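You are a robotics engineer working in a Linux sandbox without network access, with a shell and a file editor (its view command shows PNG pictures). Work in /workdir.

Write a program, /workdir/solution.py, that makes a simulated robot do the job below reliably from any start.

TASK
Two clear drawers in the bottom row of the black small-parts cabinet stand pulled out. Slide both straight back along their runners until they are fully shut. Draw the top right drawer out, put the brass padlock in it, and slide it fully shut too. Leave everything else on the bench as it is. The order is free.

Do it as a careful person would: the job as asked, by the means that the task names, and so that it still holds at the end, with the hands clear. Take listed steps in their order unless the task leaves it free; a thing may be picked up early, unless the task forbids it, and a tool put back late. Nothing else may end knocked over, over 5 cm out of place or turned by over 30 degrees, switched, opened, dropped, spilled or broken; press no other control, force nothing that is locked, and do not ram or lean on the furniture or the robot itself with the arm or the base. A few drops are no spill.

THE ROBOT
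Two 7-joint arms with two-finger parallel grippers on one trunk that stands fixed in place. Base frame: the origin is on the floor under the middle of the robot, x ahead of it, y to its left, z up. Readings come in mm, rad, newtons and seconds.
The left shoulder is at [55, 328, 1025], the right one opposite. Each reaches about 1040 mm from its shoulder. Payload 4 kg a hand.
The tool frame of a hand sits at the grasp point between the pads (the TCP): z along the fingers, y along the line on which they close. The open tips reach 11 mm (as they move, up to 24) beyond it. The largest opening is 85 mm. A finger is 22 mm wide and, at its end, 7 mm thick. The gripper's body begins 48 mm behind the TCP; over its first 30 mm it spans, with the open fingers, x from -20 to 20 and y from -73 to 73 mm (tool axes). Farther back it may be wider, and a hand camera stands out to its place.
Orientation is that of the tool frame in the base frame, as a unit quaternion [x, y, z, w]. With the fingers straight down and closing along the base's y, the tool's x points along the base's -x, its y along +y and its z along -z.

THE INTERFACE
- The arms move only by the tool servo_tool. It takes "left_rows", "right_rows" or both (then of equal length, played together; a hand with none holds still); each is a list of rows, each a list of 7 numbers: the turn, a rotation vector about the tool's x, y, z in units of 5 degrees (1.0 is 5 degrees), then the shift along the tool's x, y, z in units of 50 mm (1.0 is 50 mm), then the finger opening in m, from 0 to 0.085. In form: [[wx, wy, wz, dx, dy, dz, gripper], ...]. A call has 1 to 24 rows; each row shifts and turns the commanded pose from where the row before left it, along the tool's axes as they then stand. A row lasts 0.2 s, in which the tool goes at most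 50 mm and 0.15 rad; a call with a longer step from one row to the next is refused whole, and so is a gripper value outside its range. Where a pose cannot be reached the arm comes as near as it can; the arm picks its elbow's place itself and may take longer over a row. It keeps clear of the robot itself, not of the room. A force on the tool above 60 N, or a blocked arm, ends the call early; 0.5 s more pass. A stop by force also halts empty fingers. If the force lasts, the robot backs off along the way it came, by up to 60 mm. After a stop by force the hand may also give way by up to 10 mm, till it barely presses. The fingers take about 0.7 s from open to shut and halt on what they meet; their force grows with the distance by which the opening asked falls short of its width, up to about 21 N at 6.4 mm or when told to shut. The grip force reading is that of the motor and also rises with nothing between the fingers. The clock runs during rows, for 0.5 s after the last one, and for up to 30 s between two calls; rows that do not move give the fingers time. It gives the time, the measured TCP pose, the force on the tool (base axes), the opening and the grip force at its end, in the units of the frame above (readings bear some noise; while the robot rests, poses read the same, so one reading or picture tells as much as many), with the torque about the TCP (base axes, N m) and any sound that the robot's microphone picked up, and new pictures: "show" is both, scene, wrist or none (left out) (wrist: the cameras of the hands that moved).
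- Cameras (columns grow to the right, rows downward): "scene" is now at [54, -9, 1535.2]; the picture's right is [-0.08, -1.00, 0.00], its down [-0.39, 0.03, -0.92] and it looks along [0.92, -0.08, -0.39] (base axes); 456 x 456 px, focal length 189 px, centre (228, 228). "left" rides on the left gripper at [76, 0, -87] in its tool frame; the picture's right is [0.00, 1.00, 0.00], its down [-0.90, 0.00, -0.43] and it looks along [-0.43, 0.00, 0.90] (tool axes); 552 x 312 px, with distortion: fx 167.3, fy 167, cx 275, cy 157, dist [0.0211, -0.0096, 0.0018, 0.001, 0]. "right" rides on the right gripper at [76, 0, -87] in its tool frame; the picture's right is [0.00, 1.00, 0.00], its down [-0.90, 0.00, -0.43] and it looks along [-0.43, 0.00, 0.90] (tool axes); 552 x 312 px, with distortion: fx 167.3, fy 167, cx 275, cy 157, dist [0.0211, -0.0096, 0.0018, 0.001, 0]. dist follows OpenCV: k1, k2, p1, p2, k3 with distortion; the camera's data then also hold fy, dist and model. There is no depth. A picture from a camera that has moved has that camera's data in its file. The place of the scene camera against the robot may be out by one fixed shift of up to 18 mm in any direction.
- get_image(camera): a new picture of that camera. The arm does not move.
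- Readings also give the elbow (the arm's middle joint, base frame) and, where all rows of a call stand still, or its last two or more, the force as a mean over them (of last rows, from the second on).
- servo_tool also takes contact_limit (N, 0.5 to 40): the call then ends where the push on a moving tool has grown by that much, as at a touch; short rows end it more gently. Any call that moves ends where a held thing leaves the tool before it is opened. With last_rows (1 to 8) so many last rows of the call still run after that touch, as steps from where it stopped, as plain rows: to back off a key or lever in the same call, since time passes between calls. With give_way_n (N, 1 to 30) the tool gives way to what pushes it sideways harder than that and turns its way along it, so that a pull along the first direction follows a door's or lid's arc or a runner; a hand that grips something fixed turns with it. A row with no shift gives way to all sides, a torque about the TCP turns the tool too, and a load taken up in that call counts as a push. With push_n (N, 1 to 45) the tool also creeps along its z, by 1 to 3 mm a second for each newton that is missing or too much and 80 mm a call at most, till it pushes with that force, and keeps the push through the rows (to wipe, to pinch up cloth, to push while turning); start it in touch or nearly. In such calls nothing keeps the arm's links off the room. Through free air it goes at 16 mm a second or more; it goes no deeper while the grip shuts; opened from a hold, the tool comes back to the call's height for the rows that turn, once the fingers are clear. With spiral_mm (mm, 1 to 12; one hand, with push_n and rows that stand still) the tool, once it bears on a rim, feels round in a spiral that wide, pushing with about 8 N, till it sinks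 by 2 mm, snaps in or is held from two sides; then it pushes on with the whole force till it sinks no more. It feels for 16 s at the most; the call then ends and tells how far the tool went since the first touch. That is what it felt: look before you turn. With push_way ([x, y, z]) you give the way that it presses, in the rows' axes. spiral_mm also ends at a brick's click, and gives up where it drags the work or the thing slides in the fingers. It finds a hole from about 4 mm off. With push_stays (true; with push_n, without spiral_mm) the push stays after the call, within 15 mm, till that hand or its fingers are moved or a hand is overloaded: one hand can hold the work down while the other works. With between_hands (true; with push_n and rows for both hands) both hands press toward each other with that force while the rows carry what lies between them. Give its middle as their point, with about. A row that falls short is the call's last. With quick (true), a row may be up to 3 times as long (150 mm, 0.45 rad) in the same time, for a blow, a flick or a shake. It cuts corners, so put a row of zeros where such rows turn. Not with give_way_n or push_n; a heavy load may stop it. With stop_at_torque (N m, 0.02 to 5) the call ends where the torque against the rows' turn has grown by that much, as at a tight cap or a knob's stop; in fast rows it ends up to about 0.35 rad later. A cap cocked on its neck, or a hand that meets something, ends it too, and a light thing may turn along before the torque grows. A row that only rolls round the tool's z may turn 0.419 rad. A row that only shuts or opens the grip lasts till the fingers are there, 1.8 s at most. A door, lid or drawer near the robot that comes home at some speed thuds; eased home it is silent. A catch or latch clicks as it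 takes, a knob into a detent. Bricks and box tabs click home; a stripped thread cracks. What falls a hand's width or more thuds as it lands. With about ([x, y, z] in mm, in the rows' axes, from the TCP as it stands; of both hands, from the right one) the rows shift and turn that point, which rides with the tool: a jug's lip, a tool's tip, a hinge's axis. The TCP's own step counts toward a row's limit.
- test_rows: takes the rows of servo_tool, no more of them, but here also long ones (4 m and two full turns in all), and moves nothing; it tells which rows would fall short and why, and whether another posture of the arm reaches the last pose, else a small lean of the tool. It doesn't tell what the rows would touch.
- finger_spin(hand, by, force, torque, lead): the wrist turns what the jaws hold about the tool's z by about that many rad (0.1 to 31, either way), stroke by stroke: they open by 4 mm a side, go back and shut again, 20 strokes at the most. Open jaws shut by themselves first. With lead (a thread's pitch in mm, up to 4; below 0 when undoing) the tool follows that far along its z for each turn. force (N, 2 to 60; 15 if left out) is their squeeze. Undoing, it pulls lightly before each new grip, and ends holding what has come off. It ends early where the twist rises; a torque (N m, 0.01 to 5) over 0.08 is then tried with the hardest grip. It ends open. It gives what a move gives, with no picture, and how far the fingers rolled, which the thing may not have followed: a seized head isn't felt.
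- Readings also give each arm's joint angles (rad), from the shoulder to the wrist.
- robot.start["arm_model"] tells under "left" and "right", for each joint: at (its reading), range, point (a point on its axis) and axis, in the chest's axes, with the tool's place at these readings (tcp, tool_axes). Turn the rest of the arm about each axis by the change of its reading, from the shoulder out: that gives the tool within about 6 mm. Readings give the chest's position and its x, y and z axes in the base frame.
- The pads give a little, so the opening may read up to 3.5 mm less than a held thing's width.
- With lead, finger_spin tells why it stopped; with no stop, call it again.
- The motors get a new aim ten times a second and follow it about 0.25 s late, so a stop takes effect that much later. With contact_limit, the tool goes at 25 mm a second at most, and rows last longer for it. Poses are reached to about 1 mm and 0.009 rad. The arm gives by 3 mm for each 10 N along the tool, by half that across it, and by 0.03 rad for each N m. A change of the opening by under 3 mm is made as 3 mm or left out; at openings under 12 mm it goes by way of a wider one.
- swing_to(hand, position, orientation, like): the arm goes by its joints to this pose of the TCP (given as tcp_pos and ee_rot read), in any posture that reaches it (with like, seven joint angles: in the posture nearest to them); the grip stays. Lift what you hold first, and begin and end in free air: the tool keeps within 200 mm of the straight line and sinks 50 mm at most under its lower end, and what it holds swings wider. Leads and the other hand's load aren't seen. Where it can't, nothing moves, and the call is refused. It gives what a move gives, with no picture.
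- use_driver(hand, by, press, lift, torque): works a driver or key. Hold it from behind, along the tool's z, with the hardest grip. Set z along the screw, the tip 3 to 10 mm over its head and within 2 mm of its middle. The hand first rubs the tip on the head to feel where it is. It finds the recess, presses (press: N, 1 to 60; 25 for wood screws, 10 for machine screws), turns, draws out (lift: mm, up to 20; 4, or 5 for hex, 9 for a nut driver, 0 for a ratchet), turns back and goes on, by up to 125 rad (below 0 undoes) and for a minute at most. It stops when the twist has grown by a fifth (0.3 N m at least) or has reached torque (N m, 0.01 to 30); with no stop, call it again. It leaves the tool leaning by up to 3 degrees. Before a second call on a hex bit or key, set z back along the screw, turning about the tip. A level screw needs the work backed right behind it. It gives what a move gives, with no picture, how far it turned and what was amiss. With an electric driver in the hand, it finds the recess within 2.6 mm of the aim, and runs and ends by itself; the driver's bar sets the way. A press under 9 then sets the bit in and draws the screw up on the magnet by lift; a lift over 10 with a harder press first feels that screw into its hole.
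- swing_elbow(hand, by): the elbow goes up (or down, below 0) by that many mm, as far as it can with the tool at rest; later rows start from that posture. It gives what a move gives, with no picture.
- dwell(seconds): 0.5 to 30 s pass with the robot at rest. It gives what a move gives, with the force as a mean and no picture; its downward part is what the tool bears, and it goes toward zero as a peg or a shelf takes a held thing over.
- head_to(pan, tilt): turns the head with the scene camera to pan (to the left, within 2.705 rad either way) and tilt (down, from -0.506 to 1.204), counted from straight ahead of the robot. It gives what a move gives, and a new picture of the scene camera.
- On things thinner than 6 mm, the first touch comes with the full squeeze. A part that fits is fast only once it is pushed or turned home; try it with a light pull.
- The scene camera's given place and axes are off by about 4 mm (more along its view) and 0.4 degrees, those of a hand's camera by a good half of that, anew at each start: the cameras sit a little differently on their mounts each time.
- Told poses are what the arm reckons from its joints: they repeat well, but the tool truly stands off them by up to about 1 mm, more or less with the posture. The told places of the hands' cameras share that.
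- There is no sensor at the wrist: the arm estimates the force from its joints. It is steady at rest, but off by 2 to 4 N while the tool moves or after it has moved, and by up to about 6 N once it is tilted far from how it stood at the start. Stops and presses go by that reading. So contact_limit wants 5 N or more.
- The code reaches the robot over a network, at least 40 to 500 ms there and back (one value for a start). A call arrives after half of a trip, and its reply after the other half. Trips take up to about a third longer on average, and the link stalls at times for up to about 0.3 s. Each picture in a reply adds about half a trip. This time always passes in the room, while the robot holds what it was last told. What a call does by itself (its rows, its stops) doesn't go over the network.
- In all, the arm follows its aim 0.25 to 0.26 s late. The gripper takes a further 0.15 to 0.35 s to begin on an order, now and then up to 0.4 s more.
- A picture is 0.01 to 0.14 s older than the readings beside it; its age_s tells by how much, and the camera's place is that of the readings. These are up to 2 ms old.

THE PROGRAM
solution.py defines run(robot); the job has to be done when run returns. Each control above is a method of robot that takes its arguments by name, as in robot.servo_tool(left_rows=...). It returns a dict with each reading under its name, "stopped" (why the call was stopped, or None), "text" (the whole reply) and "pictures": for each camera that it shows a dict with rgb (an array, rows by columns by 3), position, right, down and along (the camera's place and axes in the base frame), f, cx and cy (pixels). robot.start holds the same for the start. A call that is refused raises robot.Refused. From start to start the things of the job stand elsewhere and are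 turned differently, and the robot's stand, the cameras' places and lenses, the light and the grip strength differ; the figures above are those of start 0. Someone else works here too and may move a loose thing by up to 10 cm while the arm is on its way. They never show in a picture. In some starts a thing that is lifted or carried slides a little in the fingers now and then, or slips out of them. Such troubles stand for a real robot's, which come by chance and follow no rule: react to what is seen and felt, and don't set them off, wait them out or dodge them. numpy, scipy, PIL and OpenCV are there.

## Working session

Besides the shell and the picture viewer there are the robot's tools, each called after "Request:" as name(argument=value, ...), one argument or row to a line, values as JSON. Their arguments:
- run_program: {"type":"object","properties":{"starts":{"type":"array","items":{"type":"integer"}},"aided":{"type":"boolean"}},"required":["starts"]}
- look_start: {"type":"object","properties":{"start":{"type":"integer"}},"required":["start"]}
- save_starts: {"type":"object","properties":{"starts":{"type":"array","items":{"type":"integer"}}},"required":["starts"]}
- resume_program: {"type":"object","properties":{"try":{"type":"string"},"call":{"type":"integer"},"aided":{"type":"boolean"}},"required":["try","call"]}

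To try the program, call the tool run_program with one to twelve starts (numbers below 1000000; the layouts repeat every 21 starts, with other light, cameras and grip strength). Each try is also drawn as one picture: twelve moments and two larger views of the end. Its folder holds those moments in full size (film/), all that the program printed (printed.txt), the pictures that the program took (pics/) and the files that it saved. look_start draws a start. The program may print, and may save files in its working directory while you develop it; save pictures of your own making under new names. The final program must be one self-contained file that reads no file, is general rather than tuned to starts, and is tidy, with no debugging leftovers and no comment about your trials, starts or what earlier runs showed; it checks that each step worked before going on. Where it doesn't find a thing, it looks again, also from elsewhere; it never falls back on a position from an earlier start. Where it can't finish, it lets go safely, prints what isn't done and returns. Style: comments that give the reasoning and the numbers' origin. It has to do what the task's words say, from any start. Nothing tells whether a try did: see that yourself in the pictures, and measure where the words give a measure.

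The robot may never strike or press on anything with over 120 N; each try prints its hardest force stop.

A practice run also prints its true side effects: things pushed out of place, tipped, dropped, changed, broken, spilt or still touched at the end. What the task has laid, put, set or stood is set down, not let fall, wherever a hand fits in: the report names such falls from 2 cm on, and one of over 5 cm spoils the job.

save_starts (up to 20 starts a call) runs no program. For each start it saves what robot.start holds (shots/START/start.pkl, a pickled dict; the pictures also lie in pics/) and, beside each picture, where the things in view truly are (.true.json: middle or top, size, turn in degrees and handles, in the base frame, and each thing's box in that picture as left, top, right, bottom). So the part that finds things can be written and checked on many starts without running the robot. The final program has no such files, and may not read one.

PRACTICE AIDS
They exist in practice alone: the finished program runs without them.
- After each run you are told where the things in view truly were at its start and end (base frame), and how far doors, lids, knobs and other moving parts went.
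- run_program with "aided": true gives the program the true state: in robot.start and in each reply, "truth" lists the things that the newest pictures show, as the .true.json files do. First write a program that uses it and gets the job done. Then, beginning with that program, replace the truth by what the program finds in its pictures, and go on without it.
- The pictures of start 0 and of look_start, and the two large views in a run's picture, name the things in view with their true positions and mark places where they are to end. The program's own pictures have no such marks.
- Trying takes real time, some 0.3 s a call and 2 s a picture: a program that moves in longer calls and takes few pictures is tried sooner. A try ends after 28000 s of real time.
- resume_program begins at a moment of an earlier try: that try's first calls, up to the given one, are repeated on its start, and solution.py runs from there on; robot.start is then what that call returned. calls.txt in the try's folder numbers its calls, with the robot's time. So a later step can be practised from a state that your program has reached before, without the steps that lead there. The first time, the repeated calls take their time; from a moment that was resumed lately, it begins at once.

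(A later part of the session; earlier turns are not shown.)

```bash
cd /workdir && cat src/i_job.py
```

```text
# -------------------------------------------------------------------- the job

SURE = 0.45        # likeness from which brass is the padlock; other things stay under 0.4


class Job:
    """What is known of the bench, and the steps of the job."""

    def __init__(self, robot):
        self.body = Body(robot)
        self.drawers = {}        # (column, row): how far it stands out
        self.locks = []          # where the padlock has been seen, the latest last
        self.bench = self.room = None
        self.parked = set()      # the hands that are out of the way

    # ---- moving an empty hand

    def swing(self, side, pose):
        """Go by the joints from free air to a pose in free air."""
        for attempt, wanted in enumerate((FREE - 5, FREE - 10, 10)):
            route, room = self.room.route(side, pose, direct=attempt != 1)
            if room > wanted and all(self.body.swing(side, via) for via in route):
                return True
            # A wrist that straight moves have wound up unwinds in a wide arc: gain room for it.
            higher = self.room.stand_off(side, self.body.pose(side), self.body.opening(side), FREE + 45 * (attempt + 1))
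            if higher:
                self.body.glide(side, [higher])
        return False

    def park(self, side):
        if side not in self.parked and not self.swing(side, PARKED[side]):
            raise Stuck(f"the {side} arm finds no way back")
        self.parked.add(side)

    def travel(self, side, pose):
        """Swing one hand out to work, once the other has made way."""
        self.park(other(side))
        self.parked.discard(side)
        return self.swing(side, pose)

    def approach(self, side, pose, opening, **options):
        """Swing to free air near a pose, then go straight in."""
        stand_off = self.room.stand_off(side, pose, opening, **options)
        if stand_off is None or not self.travel(side, stand_off):
            return False
        self.body.grip(side, opening)
        if self.body.glide(side, [pose]):
            return True
        self.body.glide(side, [stand_off])
        return False

    def withdraw(self, side, **options):
        """Go straight out into free air."""
        place, tool = self.body.pose(side)
        stand_off = self.room.stand_off(side, (place, tool), self.body.opening(side), **options)
        if stand_off:
            self.body.glide(side, [stand_off])
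        else:       # the map shows no way, so feel one: backward and up
            self.body.play(side, [(place + 70 * UP - 70 * tool[:, 2], tool)], 10, contact_limit=TOUCH)

    # ---- looking

    def remap(self, *pictures):
        for picture in pictures:
            self.bench.add(picture)
        self.room = Room(self.body, self.bench, self.drawers, self.locks)

    def look(self, target, views):
        """A picture of a target from the first view (distance, heading, dip) that a hand gets to.

        Headings count from the line between that hand's shoulder and the target. The
        picture comes in a list, which is empty if no view can be had.
        """
        for side in sorted(SIDES, key=lambda side: np.linalg.norm(target - self.body.arms[side].shoulder)):
            line = heading_of(target - self.body.arms[side].shoulder)
            poses = [view_pose(target, distance, line + heading, dip) for distance, heading, dip in views]
            for index in np.flatnonzero(self.room.of_ways(side, [[pose] for pose in poses], OPEN) > FREE)[:3]:
                if self.travel(side, poses[index]):
                    self.body.grip(side, OPEN)
                    picture = self.body.picture(side)
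                    self.remap(picture)
                    return [picture]
        return []

    def look_down(self, target, distance, headings=(0,)):
        """The steepest view that the arm allows: things hide least of the bench in it."""
        return self.look(target, [(distance + more, heading, dip) for more in (0, 60, 150) for heading in headings
                                  for dip in range(85, 44, -5)])

    def look_at_face(self):
        """A near view of the drawers, as square to them as the arm allows."""
        cabinet = self.bench.cabinet
        middle = cabinet.world(0, 0, 170)
        shoulder = min((arm.shoulder for arm in self.body.arms.values()), key=lambda at: np.linalg.norm(at - middle))
        square = wrapped(cabinet.heading - heading_of(middle - shoulder))
        return self.look(middle, [(distance, part * square, dip) for distance, dip in
                                  ((300, 25), (280, 35), (250, 35), (250, 45), (380, 35)) for part in (0.7, 0.5, 0.3)])

    def map_bench(self, cabinet, hand_pictures, scene):
        # The head's camera is told up to 18 mm off, so its picture is laid on the cabinet.
        fitted, likeness = fit_cabinet(cabinet, [scene])
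        scene.place += cabinet.origin - fitted.origin
        self.bench = Bench(cabinet)
        self.remap(*hand_pictures, *([scene] if likeness > 0.3 else []))

    def find_cabinet(self):
        """Spot the cabinet from the lookouts, turning to the sides if need be, and measure it from near."""
        body = self.body
        for side in SIDES:
            views = [(Picture(body.robot.start["pictures"][side], ((), ())), body.pose(side))]
            if not body.swing(side, LOOKOUT[side]):
                raise Stuck(f"the {side} arm cannot rise")
            body.camera_shift[side] = camera_shift([*views, (body.picture(side), body.pose(side))])
        for turn in (0, 45, -45):
            if turn:
                body.reply = body.robot.head_to(pan=np.radians(turn), tilt=0.5)
                self.parked.clear()
                for side in SIDES:
                    body.swing(side, (LOOKOUT[side][0], attitude(turn, 30)))
            *pictures, scene = (body.picture(camera) for camera in (*SIDES, "scene"))
            cabinet, likeness = fit_cabinet(spot_cabinet([*pictures, scene]), [*pictures, scene])
            if likeness > 0.3:
                self.map_bench(cabinet, pictures, scene)
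                near = self.look_at_face()
                cabinet, likeness = fit_cabinet(cabinet, near)
                if likeness > 0.6:       # a near view of the face gives about 0.85
                    self.map_bench(cabinet, pictures + near, scene)
                    return
                for side in SIDES:
                    self.park(side)
        raise Stuck("the cabinet is not to be seen")

    def survey(self):
        """Map the bench from above, some 500 mm a picture, and see which drawers stand out."""
        pictures = [picture for right in (-50, -300, -550)
                    for picture in self.look_down(self.bench.cabinet.world(right, 220, 0), 400)]
        for column in range(len(COLUMNS)):
            out = self.bench.pulled_out(column)
            if out > 35:                 # a shut drawer's tab and shadow hide 15 to 20 mm
                self.drawers[column, 0] = out
        return pictures

    def padlock_near(self, place):
        """Look at a place from near, and note the padlock if it lies in view."""
        pictures = self.look_down(place, 280)
        for lock, likeness in find_padlocks(self.bench, pictures)[:1]:
            if likeness > SURE:
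                self.locks.append(lock)
                self.remap()
                return True
        return False

    def padlock_in(self, pictures):
        found = find_padlocks(self.bench, pictures)
        return any(self.padlock_near(lock.place) for lock, likeness in found[:2] if likeness > 0.3)

    def search_bench(self):
        """Look all over the bench for the padlock, and then again from other sides."""
        for right, out, headings in [(right, 220, (0,)) for right in (-50, -300, -550)] + [
                (right, out, headings) for headings in ((35, 20), (-35, -20))
                for right, out in ((-700, 60), (-400, 60), (-400, 300), (-50, 150), (200, 250))]:
            if self.padlock_in(self.look_down(self.bench.cabinet.world(right, out, 0), 380, headings)):
                return
        raise Stuck("the padlock is not to be seen")

    def padlock_in_drawer(self):
        """Whether a look into the open top right drawer shows brass on its floor.

        The plastic's sheen hides the shape, so the area decides. Even on its edge the
        padlock shows 540 sq mm; seen through the drawer, on the bench, it shows less.
        """
        column, row = TOP_RIGHT
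        right, out = np.meshgrid(np.arange(-42, 43), np.arange(-15, TRAVEL))
        floor = self.bench.cabinet.world(COLUMNS[column] + right, out, ROWS[row] + FLOOR + LOCK[2])
        return any(picture.sample(picture.yellow, floor)[0].sum() > 480
                   for headings in ((0,), (30, 15), (-30, -15))
                   for picture in self.look_down(floor.mean((0, 1)), 250, headings))

    # ---- drawers

    def tip_out(self, side):
        return self.bench.cabinet.local(self.body.tip(side))[1]

    def shut(self, drawer):
        """Push a drawer in till it stops, and again more firmly to be sure that it is home."""
        body, outward = self.body, self.bench.cabinet.axes[1]
        for attempt in range(3):
            for _, side, start, end, away in plan_pushes(self.room, drawer)[attempt:][:4]:
                if self.approach(side, start, 0, but_for=drawer):
                    break
            else:
                raise Stuck("no hand can get at it")
            beyond = (end[0] - 18 * outward, end[1])
            body.play(side, [end, beyond], 10, contact_limit=TOUCH)
            met = body.feel(side, beyond, 3, 12)
            left_out = max(self.tip_out(side) - TAB[1], 0.0)
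            self.drawers[drawer] = left_out
            body.glide(side, [(away[0] + left_out * outward, away[1])])
            self.withdraw(side, but_for=drawer)
            # The face is known to 3 mm, and the tab meets a slanted fingertip up to 4 mm off its middle.
            if met and left_out < 7:
                del self.drawers[drawer]
                return
        raise Stuck("it does not go home")

    def draw_out(self, drawer):
        """Hold the tab by its ends and pull till the drawer meets its stop."""
        body, outward = self.body, self.bench.cabinet.axes[1]
        for attempt in range(3):
            for _, side, before, at_tab, drawn, _ in plan_pulls(self.room, drawer)[attempt:]:
                if self.approach(side, before, OPEN, but_for=drawer):
                    break
            else:
                raise Stuck("no hand can get at the top right drawer")
            body.feel(side, at_tab, 10)
            body.grip(side, 0)
            held = self.holds(side, TAB[0])
            if held:
                start = self.tip_out(side) - self.drawers.get(drawer, 0.0)
                body.feel(side, drawn, 10)
                self.drawers[drawer] = min(self.tip_out(side) - start, TRAVEL)
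                held = self.holds(side, TAB[0])
            body.grip(side, OPEN)
            body.shift(side, 40 * outward)
            self.withdraw(side, but_for=drawer)
            if held and self.drawers[drawer] > TRAVEL - 8:
                return
        raise Stuck("the top right drawer does not come out")

    # ---- the padlock

    def holds(self, side, width):
        # The pads give by up to 3.5 mm.
        return not self.body.has_lost_load() and abs(self.body.opening(side) + 1 - width) < 4.5

    def pick(self, side, grasp):
        """Take the padlock from just above it. If that fails, the hand ends there again, open."""
        body, seen = self.body, self.locks[-1]
        # Someone may have moved it since it was seen, so look once more.
        picture = body.picture(side)
        compare_with_wood(picture, self.bench.cabinet)
        lock, likeness = fit_padlock(seen.place, [picture])
        if likeness < SURE or np.linalg.norm(lock.corners() - seen.corners(), axis=1).max() > 12:
            return False
        self.locks[-1] = lock
        place, tool = grasp.pose(lock)
        # The bench's height is known to 5 mm only, so the open fingers feel for it. They
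        # then rise by as much as their tips come forward in closing, and 2 mm more.
        rise = 2 + (tip_reach(grasp.width) - tip_reach(grasp.opening)) * -tool[2, 2]
        body.glide(side, [grasp.above(lock, 30)], 15)
        body.play(side, [grasp.above(lock, 12), (place + 5 * UP, tool)], 4, contact_limit=TOUCH)
        met = body.feel(side, (place - (rise + 14) * UP, tool), 3)
        if met and body.pose(side)[0][2] + rise - place[2] < 7:      # any higher, a finger stands on something
            body.shift(side, rise * UP)
            body.grip(side, 0)
            if self.holds(side, grasp.width):
                return True
        body.grip(side, grasp.opening)
        body.glide(side, [grasp.above(lock, 20), grasp.above(lock, 90)], 15)
        return False

    def is_loaded(self, side):
        return not self.body.has_lost_load() and self.body.opening(side) > LOCK[2] - 5

    def carry(self, side, grasp, way):
        """Take the padlock along a way. If the arm cannot follow it, the padlock is put back."""
        body = self.body
        start = body.pose(side)
        if body.glide(side, way[:1], 10) and body.glide(side, way[1:], 20) and self.is_loaded(side):
            return True
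        if self.is_loaded(side):
            steps = fine_steps(way, 20.0, 5.0)
            reached = np.argmin(np.linalg.norm(stacked(steps)[0] - body.pose(side)[0], axis=1))
            body.glide(side, steps[reached::-1], 20)
            self.set_down(side, grasp, start)
        return False

    def set_down(self, side, grasp, pose):
        """Lower the padlock from 25 mm over a pose till it touches, let go and rise."""
        body, above = self.body, self.body.pose(side)
        body.play(side, [(pose[0] + 8 * UP, pose[1])], 4, contact_limit=TOUCH)
        if self.is_loaded(side):
            body.feel(side, (pose[0] - 18 * UP, pose[1]), 3)
        body.grip(side, grasp.opening)
        body.glide(side, [above], 10)

    def lay_aside(self, side, grasp, way, rest):
        """Lay the padlock where a better hold can be had."""
        carried = self.carry(side, grasp, way)
        if carried:
            self.set_down(side, grasp, grasp.held.pose(rest))
        return carried

    def lay_in_drawer(self, side, grasp, way, release):
        """Lower the padlock into the drawer till it or the hand touches, and let go."""
        body, (over, low, lower) = self.body, release
        carried = self.carry(side, grasp, way)
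        if carried:
            body.play(side, [(low[0] + 25 * UP, low[1])], 10, contact_limit=TOUCH)
            if self.is_loaded(side):
                body.feel(side, (lower[0] - 8 * UP, lower[1]), 3)
            body.grip(side, LOCK[1] + 10)      # no wider: the fingers have 84 mm between the walls
            body.glide(side, [over], 10)
        return carried

    def plan_handling(self, goes):
        """Plans (cost, side, grasp, way, goal, step) to go on with the padlock, the best first.

        Laying it aside first costs 10, and more with each go, so that this comes to an end.
        """
        room, lock = self.room, self.locks[-1]
        grasps, extra = stowing_grasps(room), 10 + 5 * goes
        plans = [(*plan, self.lay_in_drawer) for plan in plan_stowing(room, lock, grasps)]
        if not plans or plans[0][0] > extra + 10:
            plans += [(cost + extra, *plan, self.lay_aside) for cost, *plan in plan_moving(room, lock, grasps)]
        return cheapest(plans)

    def look_around(self, place):
        """Low views from both sides pare down what the map knows only from above."""
        for sign in (1, -1):
            self.look(place, [(distance, sign * heading, dip) for dip in (30, 38, 46, 55)
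                              for heading in (50, 35, 20) for distance in (360, 450)])

    def stow(self):
        """Handle the padlock, and look where it is after each go, till it lies in the open drawer."""
        cabinet, failures = self.bench.cabinet, 0
        for goes in range(10):
            before = self.locks[-1]
            fetches = plan_fetching(self.room, before)
            if not fetches or fetches[0][0] > 8:
                self.look_around(before.place)
            plans = self.plan_handling(goes)
            for _, side, grasp, way, goal, lay in plans[failures:] + plans[:failures]:
                if self.approach(side, grasp.above(before, 90), grasp.opening):
                    break
            else:
                raise Stuck("no hand can get at the padlock")
            if self.pick(side, grasp):
                lay(side, grasp, way, goal)
            right, out, up = cabinet.local(self.body.tip(side))
            self.withdraw(side)
            if up > ROWS[3] and abs(right - COLUMNS[3]) < 100 and self.padlock_in_drawer():
                return
            if not self.padlock_near(cabinet.world(right, out, 0)):
                self.search_bench()
            # Where it still lies as it did, the next best plan gets its turn.
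            failures = failures + 1 if np.linalg.norm(self.locks[-1].place - before.place) < 6 else 0
        raise Stuck("the padlock does not stay in the fingers")


def run(robot):
    job = Job(robot)
    undone = []

    def attempt(what, *steps):
        try:
            for step in steps:
                step()
        except (Stuck, robot.Refused) as trouble:
            undone.append(f"{what}: {trouble}")

    job.find_cabinet()
    pictures = job.survey()
    for drawer in sorted(job.drawers, reverse=True):
        attempt(f"shutting drawer {drawer[0] + 1} of the bottom row", lambda: job.shut(drawer))
    attempt("putting the padlock in the top right drawer",
            lambda: job.padlock_in(pictures) or job.search_bench(), lambda: job.draw_out(TOP_RIGHT), job.stow)
    if TOP_RIGHT in job.drawers:
        attempt("shutting the top right drawer", lambda: job.shut(TOP_RIGHT))
    for side in SIDES:
        attempt("clearing the hands", lambda: job.park(side))
    for line in undone:
        print("Not done -", line)
```

```bash
cd /workdir && cat src/g_room.py src/h_plans.py
```

```text
# --------------------------------------------------------- room for the arms

FREE = 35.0      # room that a swing by the joints wants, as its path is only known roughly
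AMPLE = 20.0     # more room than this makes a straight move no safer

# Both are above all that a workbench carries. From its lookout a hand sees what lies
# ahead; parked beside its shoulder, it lets the other arm reach across.
LOOKOUT = {side: (np.array([430.0, 300.0 * sign, 1370.0]), attitude(0, 30)) for side, sign in zip(SIDES, (1, -1))}
PARKED = {side: (np.array([380.0, 520.0 * sign, 1400.0]), attitude(25 * sign, 30)) for side, sign in zip(SIDES, (1, -1))}


def tightness(room):
    """What it costs to have so little room, in the units of all costs below.

    The map makes things some 15 mm bigger than they are, so slightly less than no
    room is still a last resort.
    """
    return np.where(room > -12, np.maximum(AMPLE - room, 0) ** 2 / 15, np.inf)


def cheapest(plans):
    """The feasible ones of plans that begin with their cost, the cheapest first."""
    return sorted((plan for plan in plans if np.isfinite(plan[0])), key=lambda plan: plan[0])


class Room:
    """How much room an arm has from the cabinet, the bench, its clutter and the other arm."""

    def __init__(self, body, bench, drawers, locks):
        self.body, self.bench, self.cabinet = body, bench, bench.cabinet
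        self.drawers = drawers            # (column, row): how far it stands out
        # Where the padlock lies or lay is no obstacle; 12 mm is what it hides in a slanted view.
        self.things = bench.things(np.any([lock.covers(bench.ground, 12) for lock in locks], 0))
        self.distance = ndimage.distance_transform_edt(~self.things) * bench.CELL
        self.open_ground = ndimage.distance_transform_edt(bench.outline() & ~self.things.any(2)) * bench.CELL
        self.parked = {}                  # a few big spheres round each parked arm
        for side, arm in body.arms.items():
            centres, radii = arm.spheres(arm.posture(PARKED[side])[None], OPEN)
            self.parked[side] = [*zip(centres[0, -20::2], radii[-20::2] + 20), (PARKED[side][0], 130.0)]

    def boxes(self, but_for):
        """Opposite corners, in the cabinet's frame, of everything firm."""
        half, depth, height = CABINET * (0.5, 1, 1)
        boxes = [((-half, -depth, 0), (half, 0, height)),
                 ((-half, -depth, 0), (half, -50, height + 45)),          # what may lie on top
                 ((-5e3, -5e3, -5e3), (5e3, -depth, 5e3))]                # the wall
        boxes += [((COLUMNS[0] - TAB[0] / 2, 0, row + TAB[2] - 2), (COLUMNS[3] + TAB[0] / 2, TAB[1], row + TAB[2] + 2))
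                  for row in ROWS]
        boxes += [((COLUMNS[column] - FRONT[0] / 2, 0, ROWS[row] - RIM),
                   (COLUMNS[column] + FRONT[0] / 2, out + TAB[1], ROWS[row] + RIM))
                  for (column, row), out in self.drawers.items() if (column, row) != but_for]
        return np.array(boxes, float)

    def cells(self, local):
        """The map's nearest cells to points in the cabinet's frame, and how far off they are."""
        cells = (local - self.bench.LOW) / self.bench.CELL
        inside = np.clip(np.round(cells), 0, np.array(self.bench.SHAPE) - 1).astype(int)
        return tuple(np.moveaxis(inside, -1, 0)), np.linalg.norm(cells - inside, axis=-1) * self.bench.CELL

    def of_postures(self, side, postures, opening, pose=None, touching=False, but_for=None, load=None):
        """The room in each posture; far below zero where something firm is in the way.

        With `touching` the pads may meet firm things; else the hand also keeps above
        the padlock, wherever that is. `load` holds points in the tool frame.
        """
        centres, radii = self.body.arms[side].spheres(postures, opening, pose)
        if load is not None:
            centres = np.concatenate([pose[0][:, None] + load @ pose[1].transpose(0, 2, 1), centres], 1)
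            radii = np.r_[np.full(len(load), 3.0), radii]
        local = self.cabinet.local(centres)
        firm = local[..., 2] - (0 if touching else 2 * LOCK[2])            # the bench top
        for low, high in self.boxes(but_for):
            firm = np.minimum(firm, np.linalg.norm(local - np.clip(local, low, high), axis=2))
        for centre, radius in self.parked[other(side)]:
            firm = np.minimum(firm, np.linalg.norm(centres - centre, axis=2) - radius)
        firm = np.minimum(firm, np.hypot(centres[..., 0], centres[..., 1]) - 150)      # the trunk
        skipped = (PADS + (0 if load is None else len(load))) * touching
        firm = (firm - radii)[:, skipped:].min(1)
        cells, beyond = self.cells(local)
        loose = (np.hypot(self.distance[cells], beyond) - radii).min(1)
        # Firm things are known to 3 mm and the clutter only roughly, hence the 10 mm in their favour.
        return np.where(firm < 3, firm - 100, np.minimum(loose, firm + 10))

    def of_ways(self, side, ways, opening, **options):
        """The least room along each way (poses joined by straight moves); minus infinity if out of reach."""
        arm = self.body.arms[side]
        rooms = np.full(len(ways), -np.inf)
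        hopeful = [i for i, way in enumerate(ways) if arm.within_reach(*stacked(way)).all()]
        if hopeful:
            fine = [fine_steps(ways[i], 25.0, 10.0) for i in hopeful]
            pose = stacked([step for way in fine for step in way])
            postures, sound = arm.inverse(*pose)
            room = np.where(sound & arm.within_reach(*pose),
                            self.of_postures(side, postures, opening, pose, **options), -np.inf)
            rooms[hopeful] = np.minimum.reduceat(room, np.cumsum([0] + [len(way) for way in fine[:-1]]))
        return rooms

    def stand_off(self, side, pose, opening, free=FREE + 5, **options):
        """The nearest pose with so much free air and a good straight way to this one, or None."""
        place, tool = pose
        back = level(heading_of(tool[:, 1]) - 90)
        out = self.cabinet.axes[1]
        # A flatter hand reaches higher, so some of the poses also raise the fingers.
        flatter = tool @ Rotation.from_rotvec([0, 25, 0], degrees=True).as_matrix()
        ends = [(place + distance * way / np.linalg.norm(way), end_tool)
                for end_tool in (tool, flatter) for distance in (1, 50, 100, 150, 210)
                for way in (UP, UP + 0.5 * back, UP + 0.5 * out, -tool[:, 2], out)]
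        ways = [[fine_steps([pose, end], 15.0, 5.0)[1], end] for end in ends]      # the pose itself is given
        costs = tightness(self.of_ways(side, ways, opening, touching=True, **options)) + 0.05 * np.arange(len(ends))
        costs[self.of_ways(side, [[end] for end in ends], opening) < free] = np.inf
        return ends[np.argmin(costs)] if np.isfinite(costs.min()) else None

    def route(self, side, pose, direct):
        """The poses by which to swing to this one, and the room on that route.

        If the plain swing is tight, it may go over its two ends or by the lookout.
        """
        body, arm = self.body, self.body.arms[side]
        ends = []
        for place, tool in (body.pose(side), pose):
            raised = (place + UP * 120, attitude(heading_of(tool[:, 1]) + 90, 35))
            ends.append([[], [raised]] if self.of_ways(side, [[raised]], OPEN)[0] > FREE else [[]])
        best = ([], -np.inf)
        for via, first, last in itertools.product([[]] * direct + [[LOOKOUT[side]]], *ends):
            route = [*first, *via, *last, pose]
            postures = [body.joints(side), *map(arm.posture, route)]
            path = np.vstack([np.linspace(a, b, 25) for a, b in zip(postures, postures[1:])])
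            rooms = self.of_postures(side, path, body.opening(side))
            # A tight start is not held against a route that only gains room from there.
            room = rooms[rooms < np.maximum.accumulate(rooms) - 2].min(initial=rooms[-1])
            best = max(best, (route, room), key=lambda pair: pair[1])
            if room > FREE:
                break
        return best

    def hazard(self, way):
        """What it costs that a slip on this way would come from high up, over things or near the edge."""
        places = stacked(way)[0]
        local = self.cabinet.local(np.vstack([np.linspace(a, b, 1 + int(np.linalg.norm(b - a) / 15), endpoint=False)
                                              for a, b in zip(places, places[1:])]))
        scatter = 30 + 0.2 * local[:, 2]      # the padlock's half length, and its bounce
        near = np.clip(1 - self.open_ground[self.cells(local)[0][:2]] / scatter, 0, 1)
        return 0.4 * np.sum(near + local[:, 2] / 1000)


# ---------------------------------------------------------------------- plans

TOP_RIGHT = (3, 3)


def plan_pushes(room, drawer):
    """Plans (cost, side, start, end, away) to push a drawer home by its tab with shut fingertips.

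    A steep hand clears the clutter in front; a flat or slanted one reaches farther.
    Past 45 degrees the camera would come to the face before the fingers.
    """
    cabinet, (column, row) = room.cabinet, drawer
    ways, costs = [], []
    for slant, last, aside in itertools.product(range(-45, 46, 15), (15, 25, 35, 42), (-14, 0, 14)):
        for first in {last, 42}:
            ways.append([tip_pose(cabinet.world(COLUMNS[column] + aside, TAB[1] + out, ROWS[row] + TAB[2] + up),
                                  attitude(cabinet.heading + slant, pitch), 0)
                         for out, up, pitch in ((room.drawers[drawer] + 25, 1, first), (0, 1, last), (40, 8, last))])
            costs.append(0.15 * abs(slant) + 0.1 * abs(aside) + 0.1 * (first - last) + 0.05 * abs(last - 25))
    deeper = [[*way[:2], (way[1][0] - cabinet.axes[1] * 4, way[1][1]), way[2]] for way in ways]
    return cheapest((cost, side, *way) for side in SIDES for way, cost in zip(
        ways, costs + tightness(room.of_ways(side, deeper, 0, touching=True, but_for=drawer))))


def plan_pulls(room, drawer):
    """Plans (cost, side, before, at the tab, drawn out, away) to draw a drawer out by its tab's two ends."""
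    cabinet, (column, row) = room.cabinet, drawer
    now = room.drawers.get(drawer, 0.0)
    ways = []
    for pitch in (10, 20, 0, 30):
        # A pitched pad leads with its upper corner: that goes near the tab's height, 5 mm from the face.
        lean = np.sin(np.radians(pitch))
        ways.append([tip_pose(cabinet.world(COLUMNS[column], 5 + PAD * lean + out, ROWS[row] + TAB[2] - 8 * lean),
                              attitude(cabinet.heading, pitch), TAB[0]) for out in (now + 45, now, TRAVEL + 10, TRAVEL + 50)])
    return cheapest((cost, side, *way) for side in SIDES for way, cost in zip(
        ways, np.arange(len(ways)) + tightness(room.of_ways(side, ways, OPEN, touching=True, but_for=drawer))))


# Where two pads find opposite holds on a flat padlock: the hand's heading from the
# shackle's, the width, the middle between the holds, and a cost for being less sure.
HOLDS = [(0, 40, (0, 0), 0), (180, 40, (0, 0), 0),                           # the body's sides
         (90, 62, (13, 0), 3), (-90, 62, (13, 0), 3),                        # its base and the shackle
         (42, 54, (0, 0), 6), (-42, 54, (0, 0), 6),                          # two corners
         (67, 65, (12.5, 7), 8), (-113, 65, (12.5, 7), 8),                   # a corner and the shackle
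         (-67, 65, (12.5, -7), 8), (113, 65, (12.5, -7), 8)]
PLAY = (22, 11)                                      # between open fingers and a padlock known to 2 mm
PICK_PITCHES = (30, 37, 45, 55, 65, 75, 85, 95)      # flatter, the wrist would graze the bench


class Grasp:
    """A way to hold the padlock, wherever it lies.

    `ahead` moves the pads along the hand's heading. To clear a neighbour, the fingers may
    come with less `play`, or a little `askew`: the padlock then turns square as they close.
    """

    def __init__(self, hold, pitch, ahead=0.0, askew=0.0, play=PLAY[0]):
        turn, self.width, self.middle, cost = hold
        self.turn, self.pitch, self.ahead = turn + askew, pitch, ahead
        self.opening = min(self.width + play + 0.5 * abs(askew), OPEN)      # askew, it is that much wider
        self.cost = cost + 0.4 * abs(askew) + 0.2 * (PLAY[0] - play) + 0.04 * abs(pitch - 55)
        self.held = Grasp(hold, pitch, ahead) if askew else self
        lock = Padlock(np.zeros(3), 0.0)
        place, tool = self.held.pose(lock)
        self.load = (lock.corners() - place) @ tool      # the padlock's corners in the tool frame

    def pose(self, lock):
        """The pads' lowest corners end 2 mm over the bench. Slanted pads bear behind their tips."""
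        heading, slant = lock.heading + self.turn, np.cos(np.radians(self.pitch))
        tip = lock.world((*self.middle, 2 + PAD * abs(slant))) + level(heading) * (self.ahead + 12 * slant)
        return tip_pose(tip, attitude(heading, self.pitch), self.width)

    def above(self, lock, height):
        """Up from the grasp and a little back, from where the hand's camera sees the padlock."""
        place, tool = self.pose(lock)
        return place + (UP - 0.35 * level(lock.heading + self.turn)) * height, tool

    def way(self, lock):
        return [self.above(lock, 90), self.pose(lock)]

    def hang(self, pitch):
        """How far the held padlock hangs below the fingertips when the hand has this pitch."""
        tool = attitude(0, pitch)
        fingers = tool[2, 2] * tip_reach(self.width) - PAD * abs(tool[2, 0])
        return fingers - (self.load @ tool[2]).min()


def finger_gap(pitch):
    """How far over a drawer's floor the fingertips stay when their links rest on its rims (by touch)."""
    return RIM - FLOOR - 45 * np.sin(np.radians(pitch))


def plan_releases(room, side):
    """For each pitch that this hand can have in the top right drawer: the poses over it and in it."""
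    cabinet, (column, row) = room.cabinet, TOP_RIGHT
    releases = {}
    for pitch in (40, 45, 50, 55, 60, 65):
        # Halfway out, the padlock clears both the face and the drawer's front, however it is held.
        # Over the rim there is room for a padlock that has slid and hangs straight down.
        low = ROWS[row] + FLOOR + finger_gap(pitch) + PAD * np.cos(np.radians(pitch))
        ways = [[tip_pose(cabinet.world(COLUMNS[column], TRAVEL / 2, up), attitude(cabinet.heading, tilt), LOCK[1])
                 for up, tilt in ((ROWS[row] + RIM + 60, pitch - less), (low, pitch), (low - 8, pitch))]
                for less in (0, 6, 12, 18)]
        sound = room.of_ways(side, ways, LOCK[1], touching=True, but_for=TOP_RIGHT) > 0
        if sound.any():
            releases[pitch] = ways[np.argmax(sound)]
    return releases


def stowing_grasps(room):
    """Grasps that fit the drawer: (cost, side, grasp, release), the cost being for the padlock's last drop.

    Only the hold across the body leaves the fingers room to open in there. They cannot
    reach the floor, so the hand changes its pitch on the way: one end of the padlock
    then hangs down and is set on the floor. The pads go toward the other end.
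    """
    found = []
    for side in SIDES:
        releases = plan_releases(room, side)
        for hold, pitch in itertools.product(HOLDS[:2], PICK_PITCHES):
            options = []
            for release_pitch, release in releases.items():
                grasp = Grasp(hold, pitch, 6.0 * np.sign(pitch - release_pitch) + (3 if hold[0] == 0 else -3))
                drop = max(finger_gap(release_pitch) - grasp.hang(release_pitch), 0.0)
                if abs(pitch - release_pitch) <= 50:      # steeper, the padlock might stay upright
                    options.append((0.5 * drop + 2 * max(drop - 16, 0), side, grasp, release))
            found += cheapest(options)[:1]
    return found


def plan_carry(room, side, grasp, ways):
    """The cost of the best of these ways to carry the padlock, and that way."""
    best = (np.inf, None)
    ways = cheapest((room.hazard(way), way) for way in ways)
    while ways and ways[0][0] < best[0]:
        (hazards, batch), ways = zip(*ways[:20]), ways[20:]
        costs = hazards + tightness(room.of_ways(side, batch, grasp.width, touching=True, load=grasp.load))
        best = min(best, (costs.min(), batch[np.argmin(costs)]), key=lambda pair: pair[0])
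    return best


def detours(a, b):
    """Poses halfway from a to b: on the straight line, and to either side of it."""
    place, tool = between(a, b, 2)[0]
    return [(place + aside * level(heading_of(b[0] - a[0]) + 90), tool) for aside in (0, -70, 70, -140, 140)]


def ways_to_rest(grasp, lock, rest):
    ways = []
    for height in (30, 60, 100, 140, 200):
        start, end = grasp.above(lock, height), grasp.held.above(rest, height)
        ways += [[grasp.above(lock, 25), start, via, end, grasp.held.above(rest, 25)] for via in detours(start, end)]
    return ways


def ways_to_drawer(cabinet, grasp, lock, over):
    """Across the bench to a place beside or before the open drawer, up, and over it."""
    ways = []
    for height, aside in itertools.product((45, 90, 140, 200, 270), ((-135, 20), (-200, 70), (0, 150))):
        high = (over[0] + cabinet.axes[:2].T @ aside, over[1])
        low = (high[0] - UP * (cabinet.local(high[0])[2] - height - 30), over[1])
        lifted = [grasp.above(lock, 25), grasp.above(lock, min(height, 90))]
        if height > 90:      # a steep hand does not reach that high
            lifted.append((lifted[1][0] + UP * (height - 90), attitude(lock.heading + grasp.turn, min(grasp.pitch, 60))))
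        ways += [[*lifted, via, low, high, over] for via in detours(lifted[-1], low)]
    return ways


def finish(begun, complete, most, least_more):
    """Complete begun plans, the cheapest first, till no other can win; each adds at least so much cost."""
    done = []
    for plan in cheapest(begun)[:most]:
        if done and done[0][0] < plan[0] + least_more:
            break
        done = cheapest([*done, complete(*plan)])
    return done


def plan_stowing(room, lock, grasps):
    """Plans (cost, side, grasp, way, release) that take the padlock from where it lies into the drawer."""
    def complete(cost, side, grasp, release):
        carrying, way = plan_carry(room, side, grasp, ways_to_drawer(room.cabinet, grasp, lock, release[0]))
        return cost + carrying, side, grasp, way, release

    begun = []
    for side in SIDES:
        own = [entry for entry in grasps if entry[1] == side]
        rooms = room.of_ways(side, [grasp.way(lock) for _, _, grasp, _ in own], LOCK[1] + PLAY[0], touching=True)
        begun += [(entry[0] + cost, *entry[1:]) for entry, cost in zip(own, tightness(rooms))]
    return finish(begun, complete, 4, 8)


def plan_fetching(room, lock):
    """Plans (cost, side, grasp) that pick the padlock up in any way: the best for each hand and hold."""
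    plans = []
    for side, hold in itertools.product(SIDES, HOLDS):
        options = []
        for askew, play in itertools.product((0, -10, 10), PLAY):
            grasps = [Grasp(hold, pitch, 0.0, askew, play) for pitch in PICK_PITCHES[:-1]]
            rooms = room.of_ways(side, [grasp.way(lock) for grasp in grasps], grasps[0].opening, touching=True)
            options += [(cost + grasp.cost, side, grasp) for cost, grasp in zip(tightness(rooms), grasps)]
        plans += cheapest(options)[:1]
    return cheapest(plans)


def plan_rests(room, grasps):
    """Ways (cost, padlock) in which it could lie on bare wood for a hand to stow it from there."""
    bench = room.bench
    bare = ndimage.distance_transform_edt(bench.bare() & ~room.things.any(2)) * bench.CELL
    inland = ndimage.distance_transform_edt(bench.outline()) * bench.CELL
    # The padlock reaches 45 mm from its body's middle; from the edge it keeps a hand's width.
    cells = [tuple(7 * cell) for cell in np.argwhere(((bare > 45) & (inland > 80))[::7, ::7])]
    rests = [Padlock(bench.ground[cell], heading) for cell in cells for heading in range(0, 360, 20)]
    costs = np.full(len(rests), np.inf)
    for cost, side, grasp, _ in cheapest(grasps):
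        # The padlock may settle a few mm off, so the hand needs reach and room to spare.
        hopeful = np.flatnonzero(costs > cost)
        if len(hopeful):
            hopeful = hopeful[room.body.arms[side].within_reach(*stacked([grasp.above(rests[i], 130) for i in hopeful]))]
        rooms = room.of_ways(side, [[grasp.pose(rests[i])] for i in hopeful], grasp.opening, touching=True)
        costs[hopeful] = np.minimum(costs[hopeful], cost + tightness(np.where(rooms > 8, rooms - 3, -np.inf)))
    edges = np.repeat([0.08 * max(140 - inland[cell], 0) for cell in cells], 18)
    return cheapest(zip(costs, edges, rests))


def plan_moving(room, lock, grasps):
    """Plans (cost, side, grasp, way, rest) that lay the padlock where it can be stowed from."""
    def complete(_, cost, side, grasp, rest):
        carrying, way = plan_carry(room, side, grasp, ways_to_rest(grasp, lock, rest))
        stowing = plan_stowing(room, rest, grasps) if way else []
        return cost + carrying + (stowing[0][0] if stowing else np.inf), side, grasp, way, rest

    rests = plan_rests(room, grasps)
    begun = {}
    for fetching, side, grasp in plan_fetching(room, lock)[:6]:
        rooms = room.of_ways(side, [[grasp.held.pose(rest)] for _, _, rest in rests], grasp.opening, touching=True)
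        for (taking, edge, rest), setting in zip(rests, tightness(rooms - 3)):
            cost = fetching + edge + setting + 0.02 * abs(wrapped(rest.heading - lock.heading))
            guess = cost + taking + 0.01 * np.linalg.norm(rest.place - lock.place)
            patch = (side, *np.round(rest.place[:2] / 80))       # neighbours would fare alike
            if guess < begun.get(patch, [np.inf])[0]:
                begun[patch] = (guess, cost, side, grasp, rest)
    return finish(begun.values(), complete, 10, 12)
```

```bash
cd /workdir && cat src/d_cabinet.py src/e_bench.py src/f_lock.py
```

```text
# ---------------------------------------------------------------- the cabinet

# The cabinet's build, measured on pictures of it and by touch.
CABINET = np.array([400.0, 156.0, 300.0])   # width, depth, height
COLUMNS = 97.0 * (np.arange(4) - 1.5)       # drawer middles, to the right of the middle
ROWS = 38.0 + 73.0 * np.arange(4)           # drawer middles, above the bench
FRONT = np.array([88.0, 62.0])              # a drawer's front, flush with the frame when shut
TAB = np.array([56.0, 16.0, 6.0])           # its tab: width, depth, height above the middle
TRAVEL = 125.0                              # a drawer stops this far out
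BARS = -5.5                                 # the dark gaps look as if this far behind the face
FLOOR, RIM = -26.0, 32.0                    # its floor and rim, from its middle


class Cabinet:
    """The cabinet's frame: from the foot of its face to the right, outward and up."""

    def __init__(self, origin, heading):
        self.origin = np.asarray(origin, float)
        self.heading = heading          # the way in which the drawers shut
        self.axes = np.array([level(heading - 90), -level(heading), UP])

    def world(self, right, out, up):
        return self.origin + np.stack(np.broadcast_arrays(right, out, up), -1) @ self.axes

    def local(self, points):
        return (points - self.origin) @ self.axes.T


def face_pattern(step):
    """Grid over the face (right, up) and its look: pale fronts between black bars."""
    right, up = np.meshgrid(np.arange(-194, 195, step), np.arange(2, 295, step))
    inside = np.minimum(FRONT[0] / 2 - np.abs(right[..., None] - COLUMNS).min(2),
                        FRONT[1] / 2 - np.abs(up[..., None] - ROWS).min(2))
    return right, up, np.clip(0.5 + inside / (2 * step), 0, 1).astype(np.float32)


def spot_cabinet(pictures):
    """Try every upright plane within reach for the grid of drawers, in all pictures at once."""
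    step = 6.0
    pattern = face_pattern(step)[2]
    flats = []
    for picture in pictures:
        matrix = np.array([[picture.focal[0], 0, picture.middle[0]],
                           [0, picture.focal[1], picture.middle[1]], [0, 0, 1]])
        flats.append((cv2.undistort(picture.shade, matrix, picture.lens), matrix @ picture.axes, picture.place))
    best = (-1.0, None)
    for heading, distance in itertools.product(np.arange(-90, 91, 7.5), np.arange(150, 1200, 15.0)):
        plane = Cabinet(level(heading) * distance + level(heading + 90) * 1200 + UP * 650, heading)
        score = 0.0
        for flat, camera, place in flats:
            if plane.local(place)[1] > 100:       # only a camera in front of the face sees it
                mapping = camera @ np.column_stack([plane.axes[0] * step, UP * step, plane.origin - place])
                face = cv2.warpPerspective(flat, mapping, (400, 125), borderMode=cv2.BORDER_REPLICATE,
                                           flags=cv2.INTER_LINEAR | cv2.WARP_INVERSE_MAP)
                score = score + cv2.matchTemplate(face, pattern, cv2.TM_CCOEFF_NORMED).clip(0) / len(flats)
        if np.max(score) > best[0]:
            row, column = np.unravel_index(np.argmax(score), np.shape(score)) if np.ndim(score) else (0, 0)
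            best = (np.max(score), Cabinet(plane.world(column * step + 194, 0, row * step - 2), heading))
    return best[1]


def fit_cabinet(cabinet, pictures):
    """Shift and turn the grid till it lies best on the bars; gives it and its correlation."""
    def moved(change):
        return Cabinet(cabinet.world(*change[:3]), cabinet.heading + change[3] / 3.5)   # mm at its ends

    def misfit(change, right, up, pattern, layers):
        points = moved(change).world(right, BARS, up)
        total = count = 0.0
        for picture, layer in zip(pictures, layers):
            values, seen = picture.sample(layer, points)
            if seen.mean() > 0.3:
                total += np.corrcoef(values[seen], pattern[seen])[0, 1] * seen.sum()
                count += seen.sum()
        return -total / max(count, 1)

    for step, blur in ((6.0, 1.2), (2.0, 0.5)):
        layers = [cv2.GaussianBlur(picture.shade, (0, 0), blur) for picture in pictures]
        best = optimize.minimize(misfit, np.zeros(4), (*face_pattern(step), layers), method="Nelder-Mead",
                                 options={"initial_simplex": np.eye(5, 4, -1) * step, "xatol": 0.1, "fatol": 1e-4})
        cabinet = moved(best.x)
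    return cabinet, -best.fun


# ------------------------------------------------------------------ the bench


def compare_with_wood(picture, cabinet):
    """Give a picture the layers `wood` (bare bench), `brass` and `steel` (0 to 1).

    Light and colour cast differ from camera to camera, so each pixel is held against
    the wood around it, as log ratios: warmth (red over blue), yellowness (green over
    the other two) and brightness. Their units are what the wood's grain stays within.
    """
    logs = np.log(cv2.GaussianBlur(picture.rgb, (0, 0), 0.7) + 8)
    colour = logs @ np.array([[1, 0, -1], [-0.5, 1, -0.5], [1 / 3] * 3], np.float32).T
    dip = np.minimum(picture.rays[..., 2:], -0.01)
    lands = cabinet.local(picture.place + picture.rays * (cabinet.origin[2] - picture.place[2]) / dip)
    sample = colour[picture.clear & (np.abs(lands[..., :2] - (-350, 150)) < (650, 300)).all(2)]
    if len(sample) < 1000:
        picture.wood = np.zeros_like(picture.clear)
        picture.yellow = picture.brass = picture.steel = np.zeros_like(picture.shade)
        return
    usual = np.median(sample[sample[:, 0] > np.percentile(sample[:, 0], 80) - 0.15], 0)   # wood is the warm part
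    likely = picture.clear & (np.abs(colour - usual) < (0.25, 0.08, 0.7)).all(2)
    wood = likely & (np.abs(colour - usual - (0.03, 0, 0)) < (0.08, 0.04, 0.4)).all(2)
    for _ in range(4):      # the wood grows out over shadows and sheen, but not over edges
        weight = cv2.GaussianBlur(wood.astype(np.float32), (0, 0), 9)[..., None]
        around = (cv2.GaussianBlur(colour * wood[..., None], (0, 0), 9) + 0.01 * usual) / (weight + 0.01)
        off = (colour - around) / (0.09, 0.04, 0.25)
        wood = likely & (np.linalg.norm(off, axis=2) < 1)
    blobs, _ = ndimage.label(~wood)
    pixel_area = ((cabinet.origin[2] - picture.place[2]) / dip[..., 0] / picture.focal[0]) ** 2
    things = ~wood & (np.bincount(blobs.ravel(), pixel_area.ravel())[blobs] > 200)      # less is a speck of paint
    picture.wood = cv2.morphologyEx(things.astype(np.uint8), cv2.MORPH_CLOSE, np.ones((5, 5), np.uint8)) == 0
    # In these units brass is 3 yellower than the wood and yellow plastic over 5. Where
    # brass mirrors a lamp it is white instead. Steel is 2.7 colder and not yellow.
    warmth, yellowness, brightness = off.transpose(2, 0, 1)
    picture.yellow = np.clip(np.minimum(yellowness - 0.75, 6.0 - yellowness) / 1.5, 0, 1)
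    glare = np.clip(-1.0 - warmth, 0, 1) * np.clip(2 * brightness - 0.6, 0, 1)
    picture.brass = np.maximum(picture.yellow, glare)
    picture.steel = np.clip(-warmth / 2.5, 0, 1) * (1 - picture.yellow)


class Bench:
    """What stands on the bench, as a grid of cells in the cabinet's frame.

    There is no depth, but a cell that a camera sees bare wood through is empty. What
    no picture has cleared counts as filled, so the map errs on the safe side.
    """

    CELL = 5.0
    LOW = np.array([-1000.0, -155.0, 0.0])     # from the wall to beyond the front edge,
    SHAPE = (280, 150, 42)                     # and up past bottles and cans

    def __init__(self, cabinet):
        self.cabinet = cabinet
        self.filled = np.ones(self.SHAPE, bool)
        self.seen_bare = np.zeros(self.SHAPE[:2])
        self.seen = np.zeros(self.SHAPE[:2])
        self.floor = self.LOW + self.CELL * np.dstack([*np.indices(self.SHAPE[:2]), np.zeros(self.SHAPE[:2])])
        self.ground = cabinet.origin + self.floor @ cabinet.axes

    def add(self, picture):
        compare_with_wood(picture, self.cabinet)
        wood, seen = picture.sample(picture.wood, self.ground)
        self.seen += seen
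        self.seen_bare += seen & (wood > 0.5)
        cells = np.argwhere(self.filled)
        points = self.cabinet.origin + (self.LOW + self.CELL * cells) @ self.cabinet.axes
        near = np.linalg.norm(points - picture.place, axis=1) < 5.5 * picture.focal[0]   # 5.5 mm a pixel
        columns, rows = np.round(picture.pixels(points)).astype(int).T
        inside = near & (rows >= 0) & (rows < picture.wood.shape[0]) & (columns >= 0) & (columns < picture.wood.shape[1])
        self.filled[tuple(cells[inside][picture.wood[rows[inside], columns[inside]]].T)] = False

    def bare(self):
        """The ground that most pictures show as wood; in the others something hides it."""
        return self.seen_bare > 0.5 * self.seen

    def outline(self):
        """The bench top: the convex outline of the largest stretch that is mostly seen bare."""
        labels, _ = ndimage.label(self.bare() & (self.seen_bare >= 2))
        stretch = np.argwhere(labels == 1 + np.argmax(np.bincount(labels.ravel(), minlength=2)[1:]))
        top = np.zeros(self.SHAPE[:2], np.uint8)
        if len(stretch):
            cv2.fillConvexPoly(top, cv2.convexHull(stretch[:, ::-1].astype(np.int32)), 1)
        return top > 0

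    def pulled_out(self, column):
        """How far from the face the bench stays hidden before a bottom drawer."""
        lane = np.abs(self.floor[:, 0, 0] - COLUMNS[column]) < 25
        outs = self.floor[0, :, 1]
        bare = (outs > 10) & (self.seen_bare[lane].sum(0) > 0.4 * self.seen[lane].sum(0))
        return min(outs[bare].min(initial=np.inf), TRAVEL)

    def things(self, leave_out):
        """The filled cells that belong to something standing on the bench.

        The cabinet and its drawers are known better than this, and so is what
        `leave_out` (a mask of the ground) covers. Filled air with no foot under it is
        merely unseen, but for an overhang of a handle's size.
        """
        right, out, _ = self.floor.transpose(2, 0, 1)
        known = leave_out | ((np.abs(right) < CABINET[0] / 2 + 10) & (out < TRAVEL + TAB[1]))
        filled = self.filled & (ndimage.binary_erosion(self.outline(), iterations=2) & ~known)[..., None]
        # The foot of a glossy thing mirrors the wood, so its lowest 40 mm may be missing.
        filled[:, :, :8] = np.logical_or.accumulate(filled[:, :, 7::-1], 2)[:, :, ::-1]
        standing = np.logical_and.accumulate(filled, 2) & ~self.bare()[..., None]
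        things = standing | filled & ndimage.maximum_filter(standing, (9, 9, 1))
        things[:, :, 0] = False
        return things


# ---------------------------------------------------------------- the padlock

LOCK = np.array([36.0, 40.0, 15.0])     # its body: length, width, thickness
SHACKLE = np.array([26.0, 28.0])        # how far the shackle stands out of it, and how wide


class Padlock:
    """A padlock that lies flat: its body's middle on the bench, and its shackle's heading."""

    def __init__(self, place, heading):
        self.place, self.heading = np.asarray(place, float), heading
        self.axes = np.array([level(heading), level(heading + 90), UP])

    def world(self, points):
        return self.place + np.asarray(points, float) @ self.axes

    def corners(self):
        """The body's corners and the end of the shackle."""
        body = np.array(list(itertools.product((-0.5, 0.5), (-0.5, 0.5), (0, 1)))) * LOCK
        return self.world([*body, (LOCK[0] / 2 + SHACKLE[0], 0, LOCK[2] / 2)])

    def covers(self, ground, margin):
        along, across, _ = np.moveaxis((ground - self.place) @ self.axes.T, -1, 0)
        return ((np.abs(along - SHACKLE[0] / 2) < (LOCK[0] + SHACKLE[0]) / 2 + margin)
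                & (np.abs(across) < LOCK[1] / 2 + margin))

    def likeness(self, picture):
        """How well a picture bears this padlock out (0 to 1), and how much of it is in view.

        Wanted: brass all over the top, brass that ends at the body's outline, and steel
        along the shackle with none beside it.
        """
        eye = (picture.place - self.place) @ self.axes.T
        spread = np.linspace(-0.36, 0.36, 9)[:, None]
        top = np.hstack([spread, spread * (-1) ** np.arange(9)[:, None], np.ones((9, 1))]) * LOCK
        inner, outer = [], []
        for normal in np.array([(1, 0, 0), (-1, 0, 0), (0, 1, 0), (0, -1, 0)]):
            # On a side that faces the camera the outline is the lower edge.
            height = 0.0 if eye @ normal > LOCK @ np.abs(normal) / 2 else LOCK[2]
            edge = (normal / 2 + spread * np.cross(UP, normal)) * LOCK + UP * height
            inner.append(edge - 2.5 * normal)
            outer.append(edge + 2.5 * normal)
        bend = np.radians(np.linspace(-110, 110, 9))
        bows = [np.column_stack([LOCK[0] / 2 + SHACKLE[0] - SHACKLE[1] / 2 + radius * np.cos(bend),
                                 radius * np.sin(bend), np.full(9, LOCK[2] / 2)]) for radius in (11, 3, 19)]
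        brass, seen = picture.sample(picture.brass, self.world([top, *inner, *outer]))
        steel, also_seen = picture.sample(picture.steel, self.world(bows))
        shape = (brass[1:5] - brass[5:]).mean() * brass[0].mean()
        shackle = (steel[0] - steel[1:].mean(0)).mean()
        return 0.7 * shape + 0.3 * shackle, np.vstack([seen, also_seen]).mean()


def fit_padlock(place, pictures):
    """The padlock that best explains the brass near a place, and its likeness."""
    def misfit(guess):
        lock = Padlock([*guess[:2], place[2]], guess[2] * 2)      # half degrees weigh about like mm
        likeness, seen = np.array([lock.likeness(picture) for picture in pictures]).T
        return -(likeness * seen).sum() / max(seen.sum(), 1.0)

    starts = sorted(([*place[:2], heading / 2] for heading in range(0, 360, 15)), key=misfit)
    best = min((optimize.minimize(misfit, start, method="Nelder-Mead", options={
        "initial_simplex": start + 4 * np.eye(4, 3, -1), "xatol": 0.2, "fatol": 1e-3})
        for start in starts[:6]), key=lambda result: result.fun)
    return Padlock([*best.x[:2], place[2]], wrapped(best.x[2] * 2)), -best.fun


def find_padlocks(bench, pictures):
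    """Padlocks that these pictures may show on the bench, the likeliest first."""
    total, count = np.zeros(bench.SHAPE[:2]), 0.0
    for picture in pictures:
        brass, seen = picture.sample(picture.brass, bench.ground + UP * LOCK[2] * 0.7)
        total, count = total + brass * seen, count + seen
    brass = total / np.maximum(count, 1)
    # A patch of the body's size with little brass around it.
    patch = 1.5 * (cv2.blur(brass, (5, 5)) - cv2.blur(brass, (15, 15))) * bench.outline()
    peaks = np.argwhere((patch == ndimage.maximum_filter(patch, 9)) & (patch > 0.35))
    found = []
    for cell in sorted(map(tuple, peaks), key=lambda cell: -patch[cell])[:5]:
        place = bench.ground[cell]
        showing = [picture for picture in pictures if picture.sample(picture.brass, place[None, None])[1].all()]
        if showing and all(np.linalg.norm(lock.place - place) > LOCK[0] / 2 for lock, _ in found):
            found.append(fit_padlock(place, showing))
    return sorted(found, key=lambda pair: -pair[1])
```

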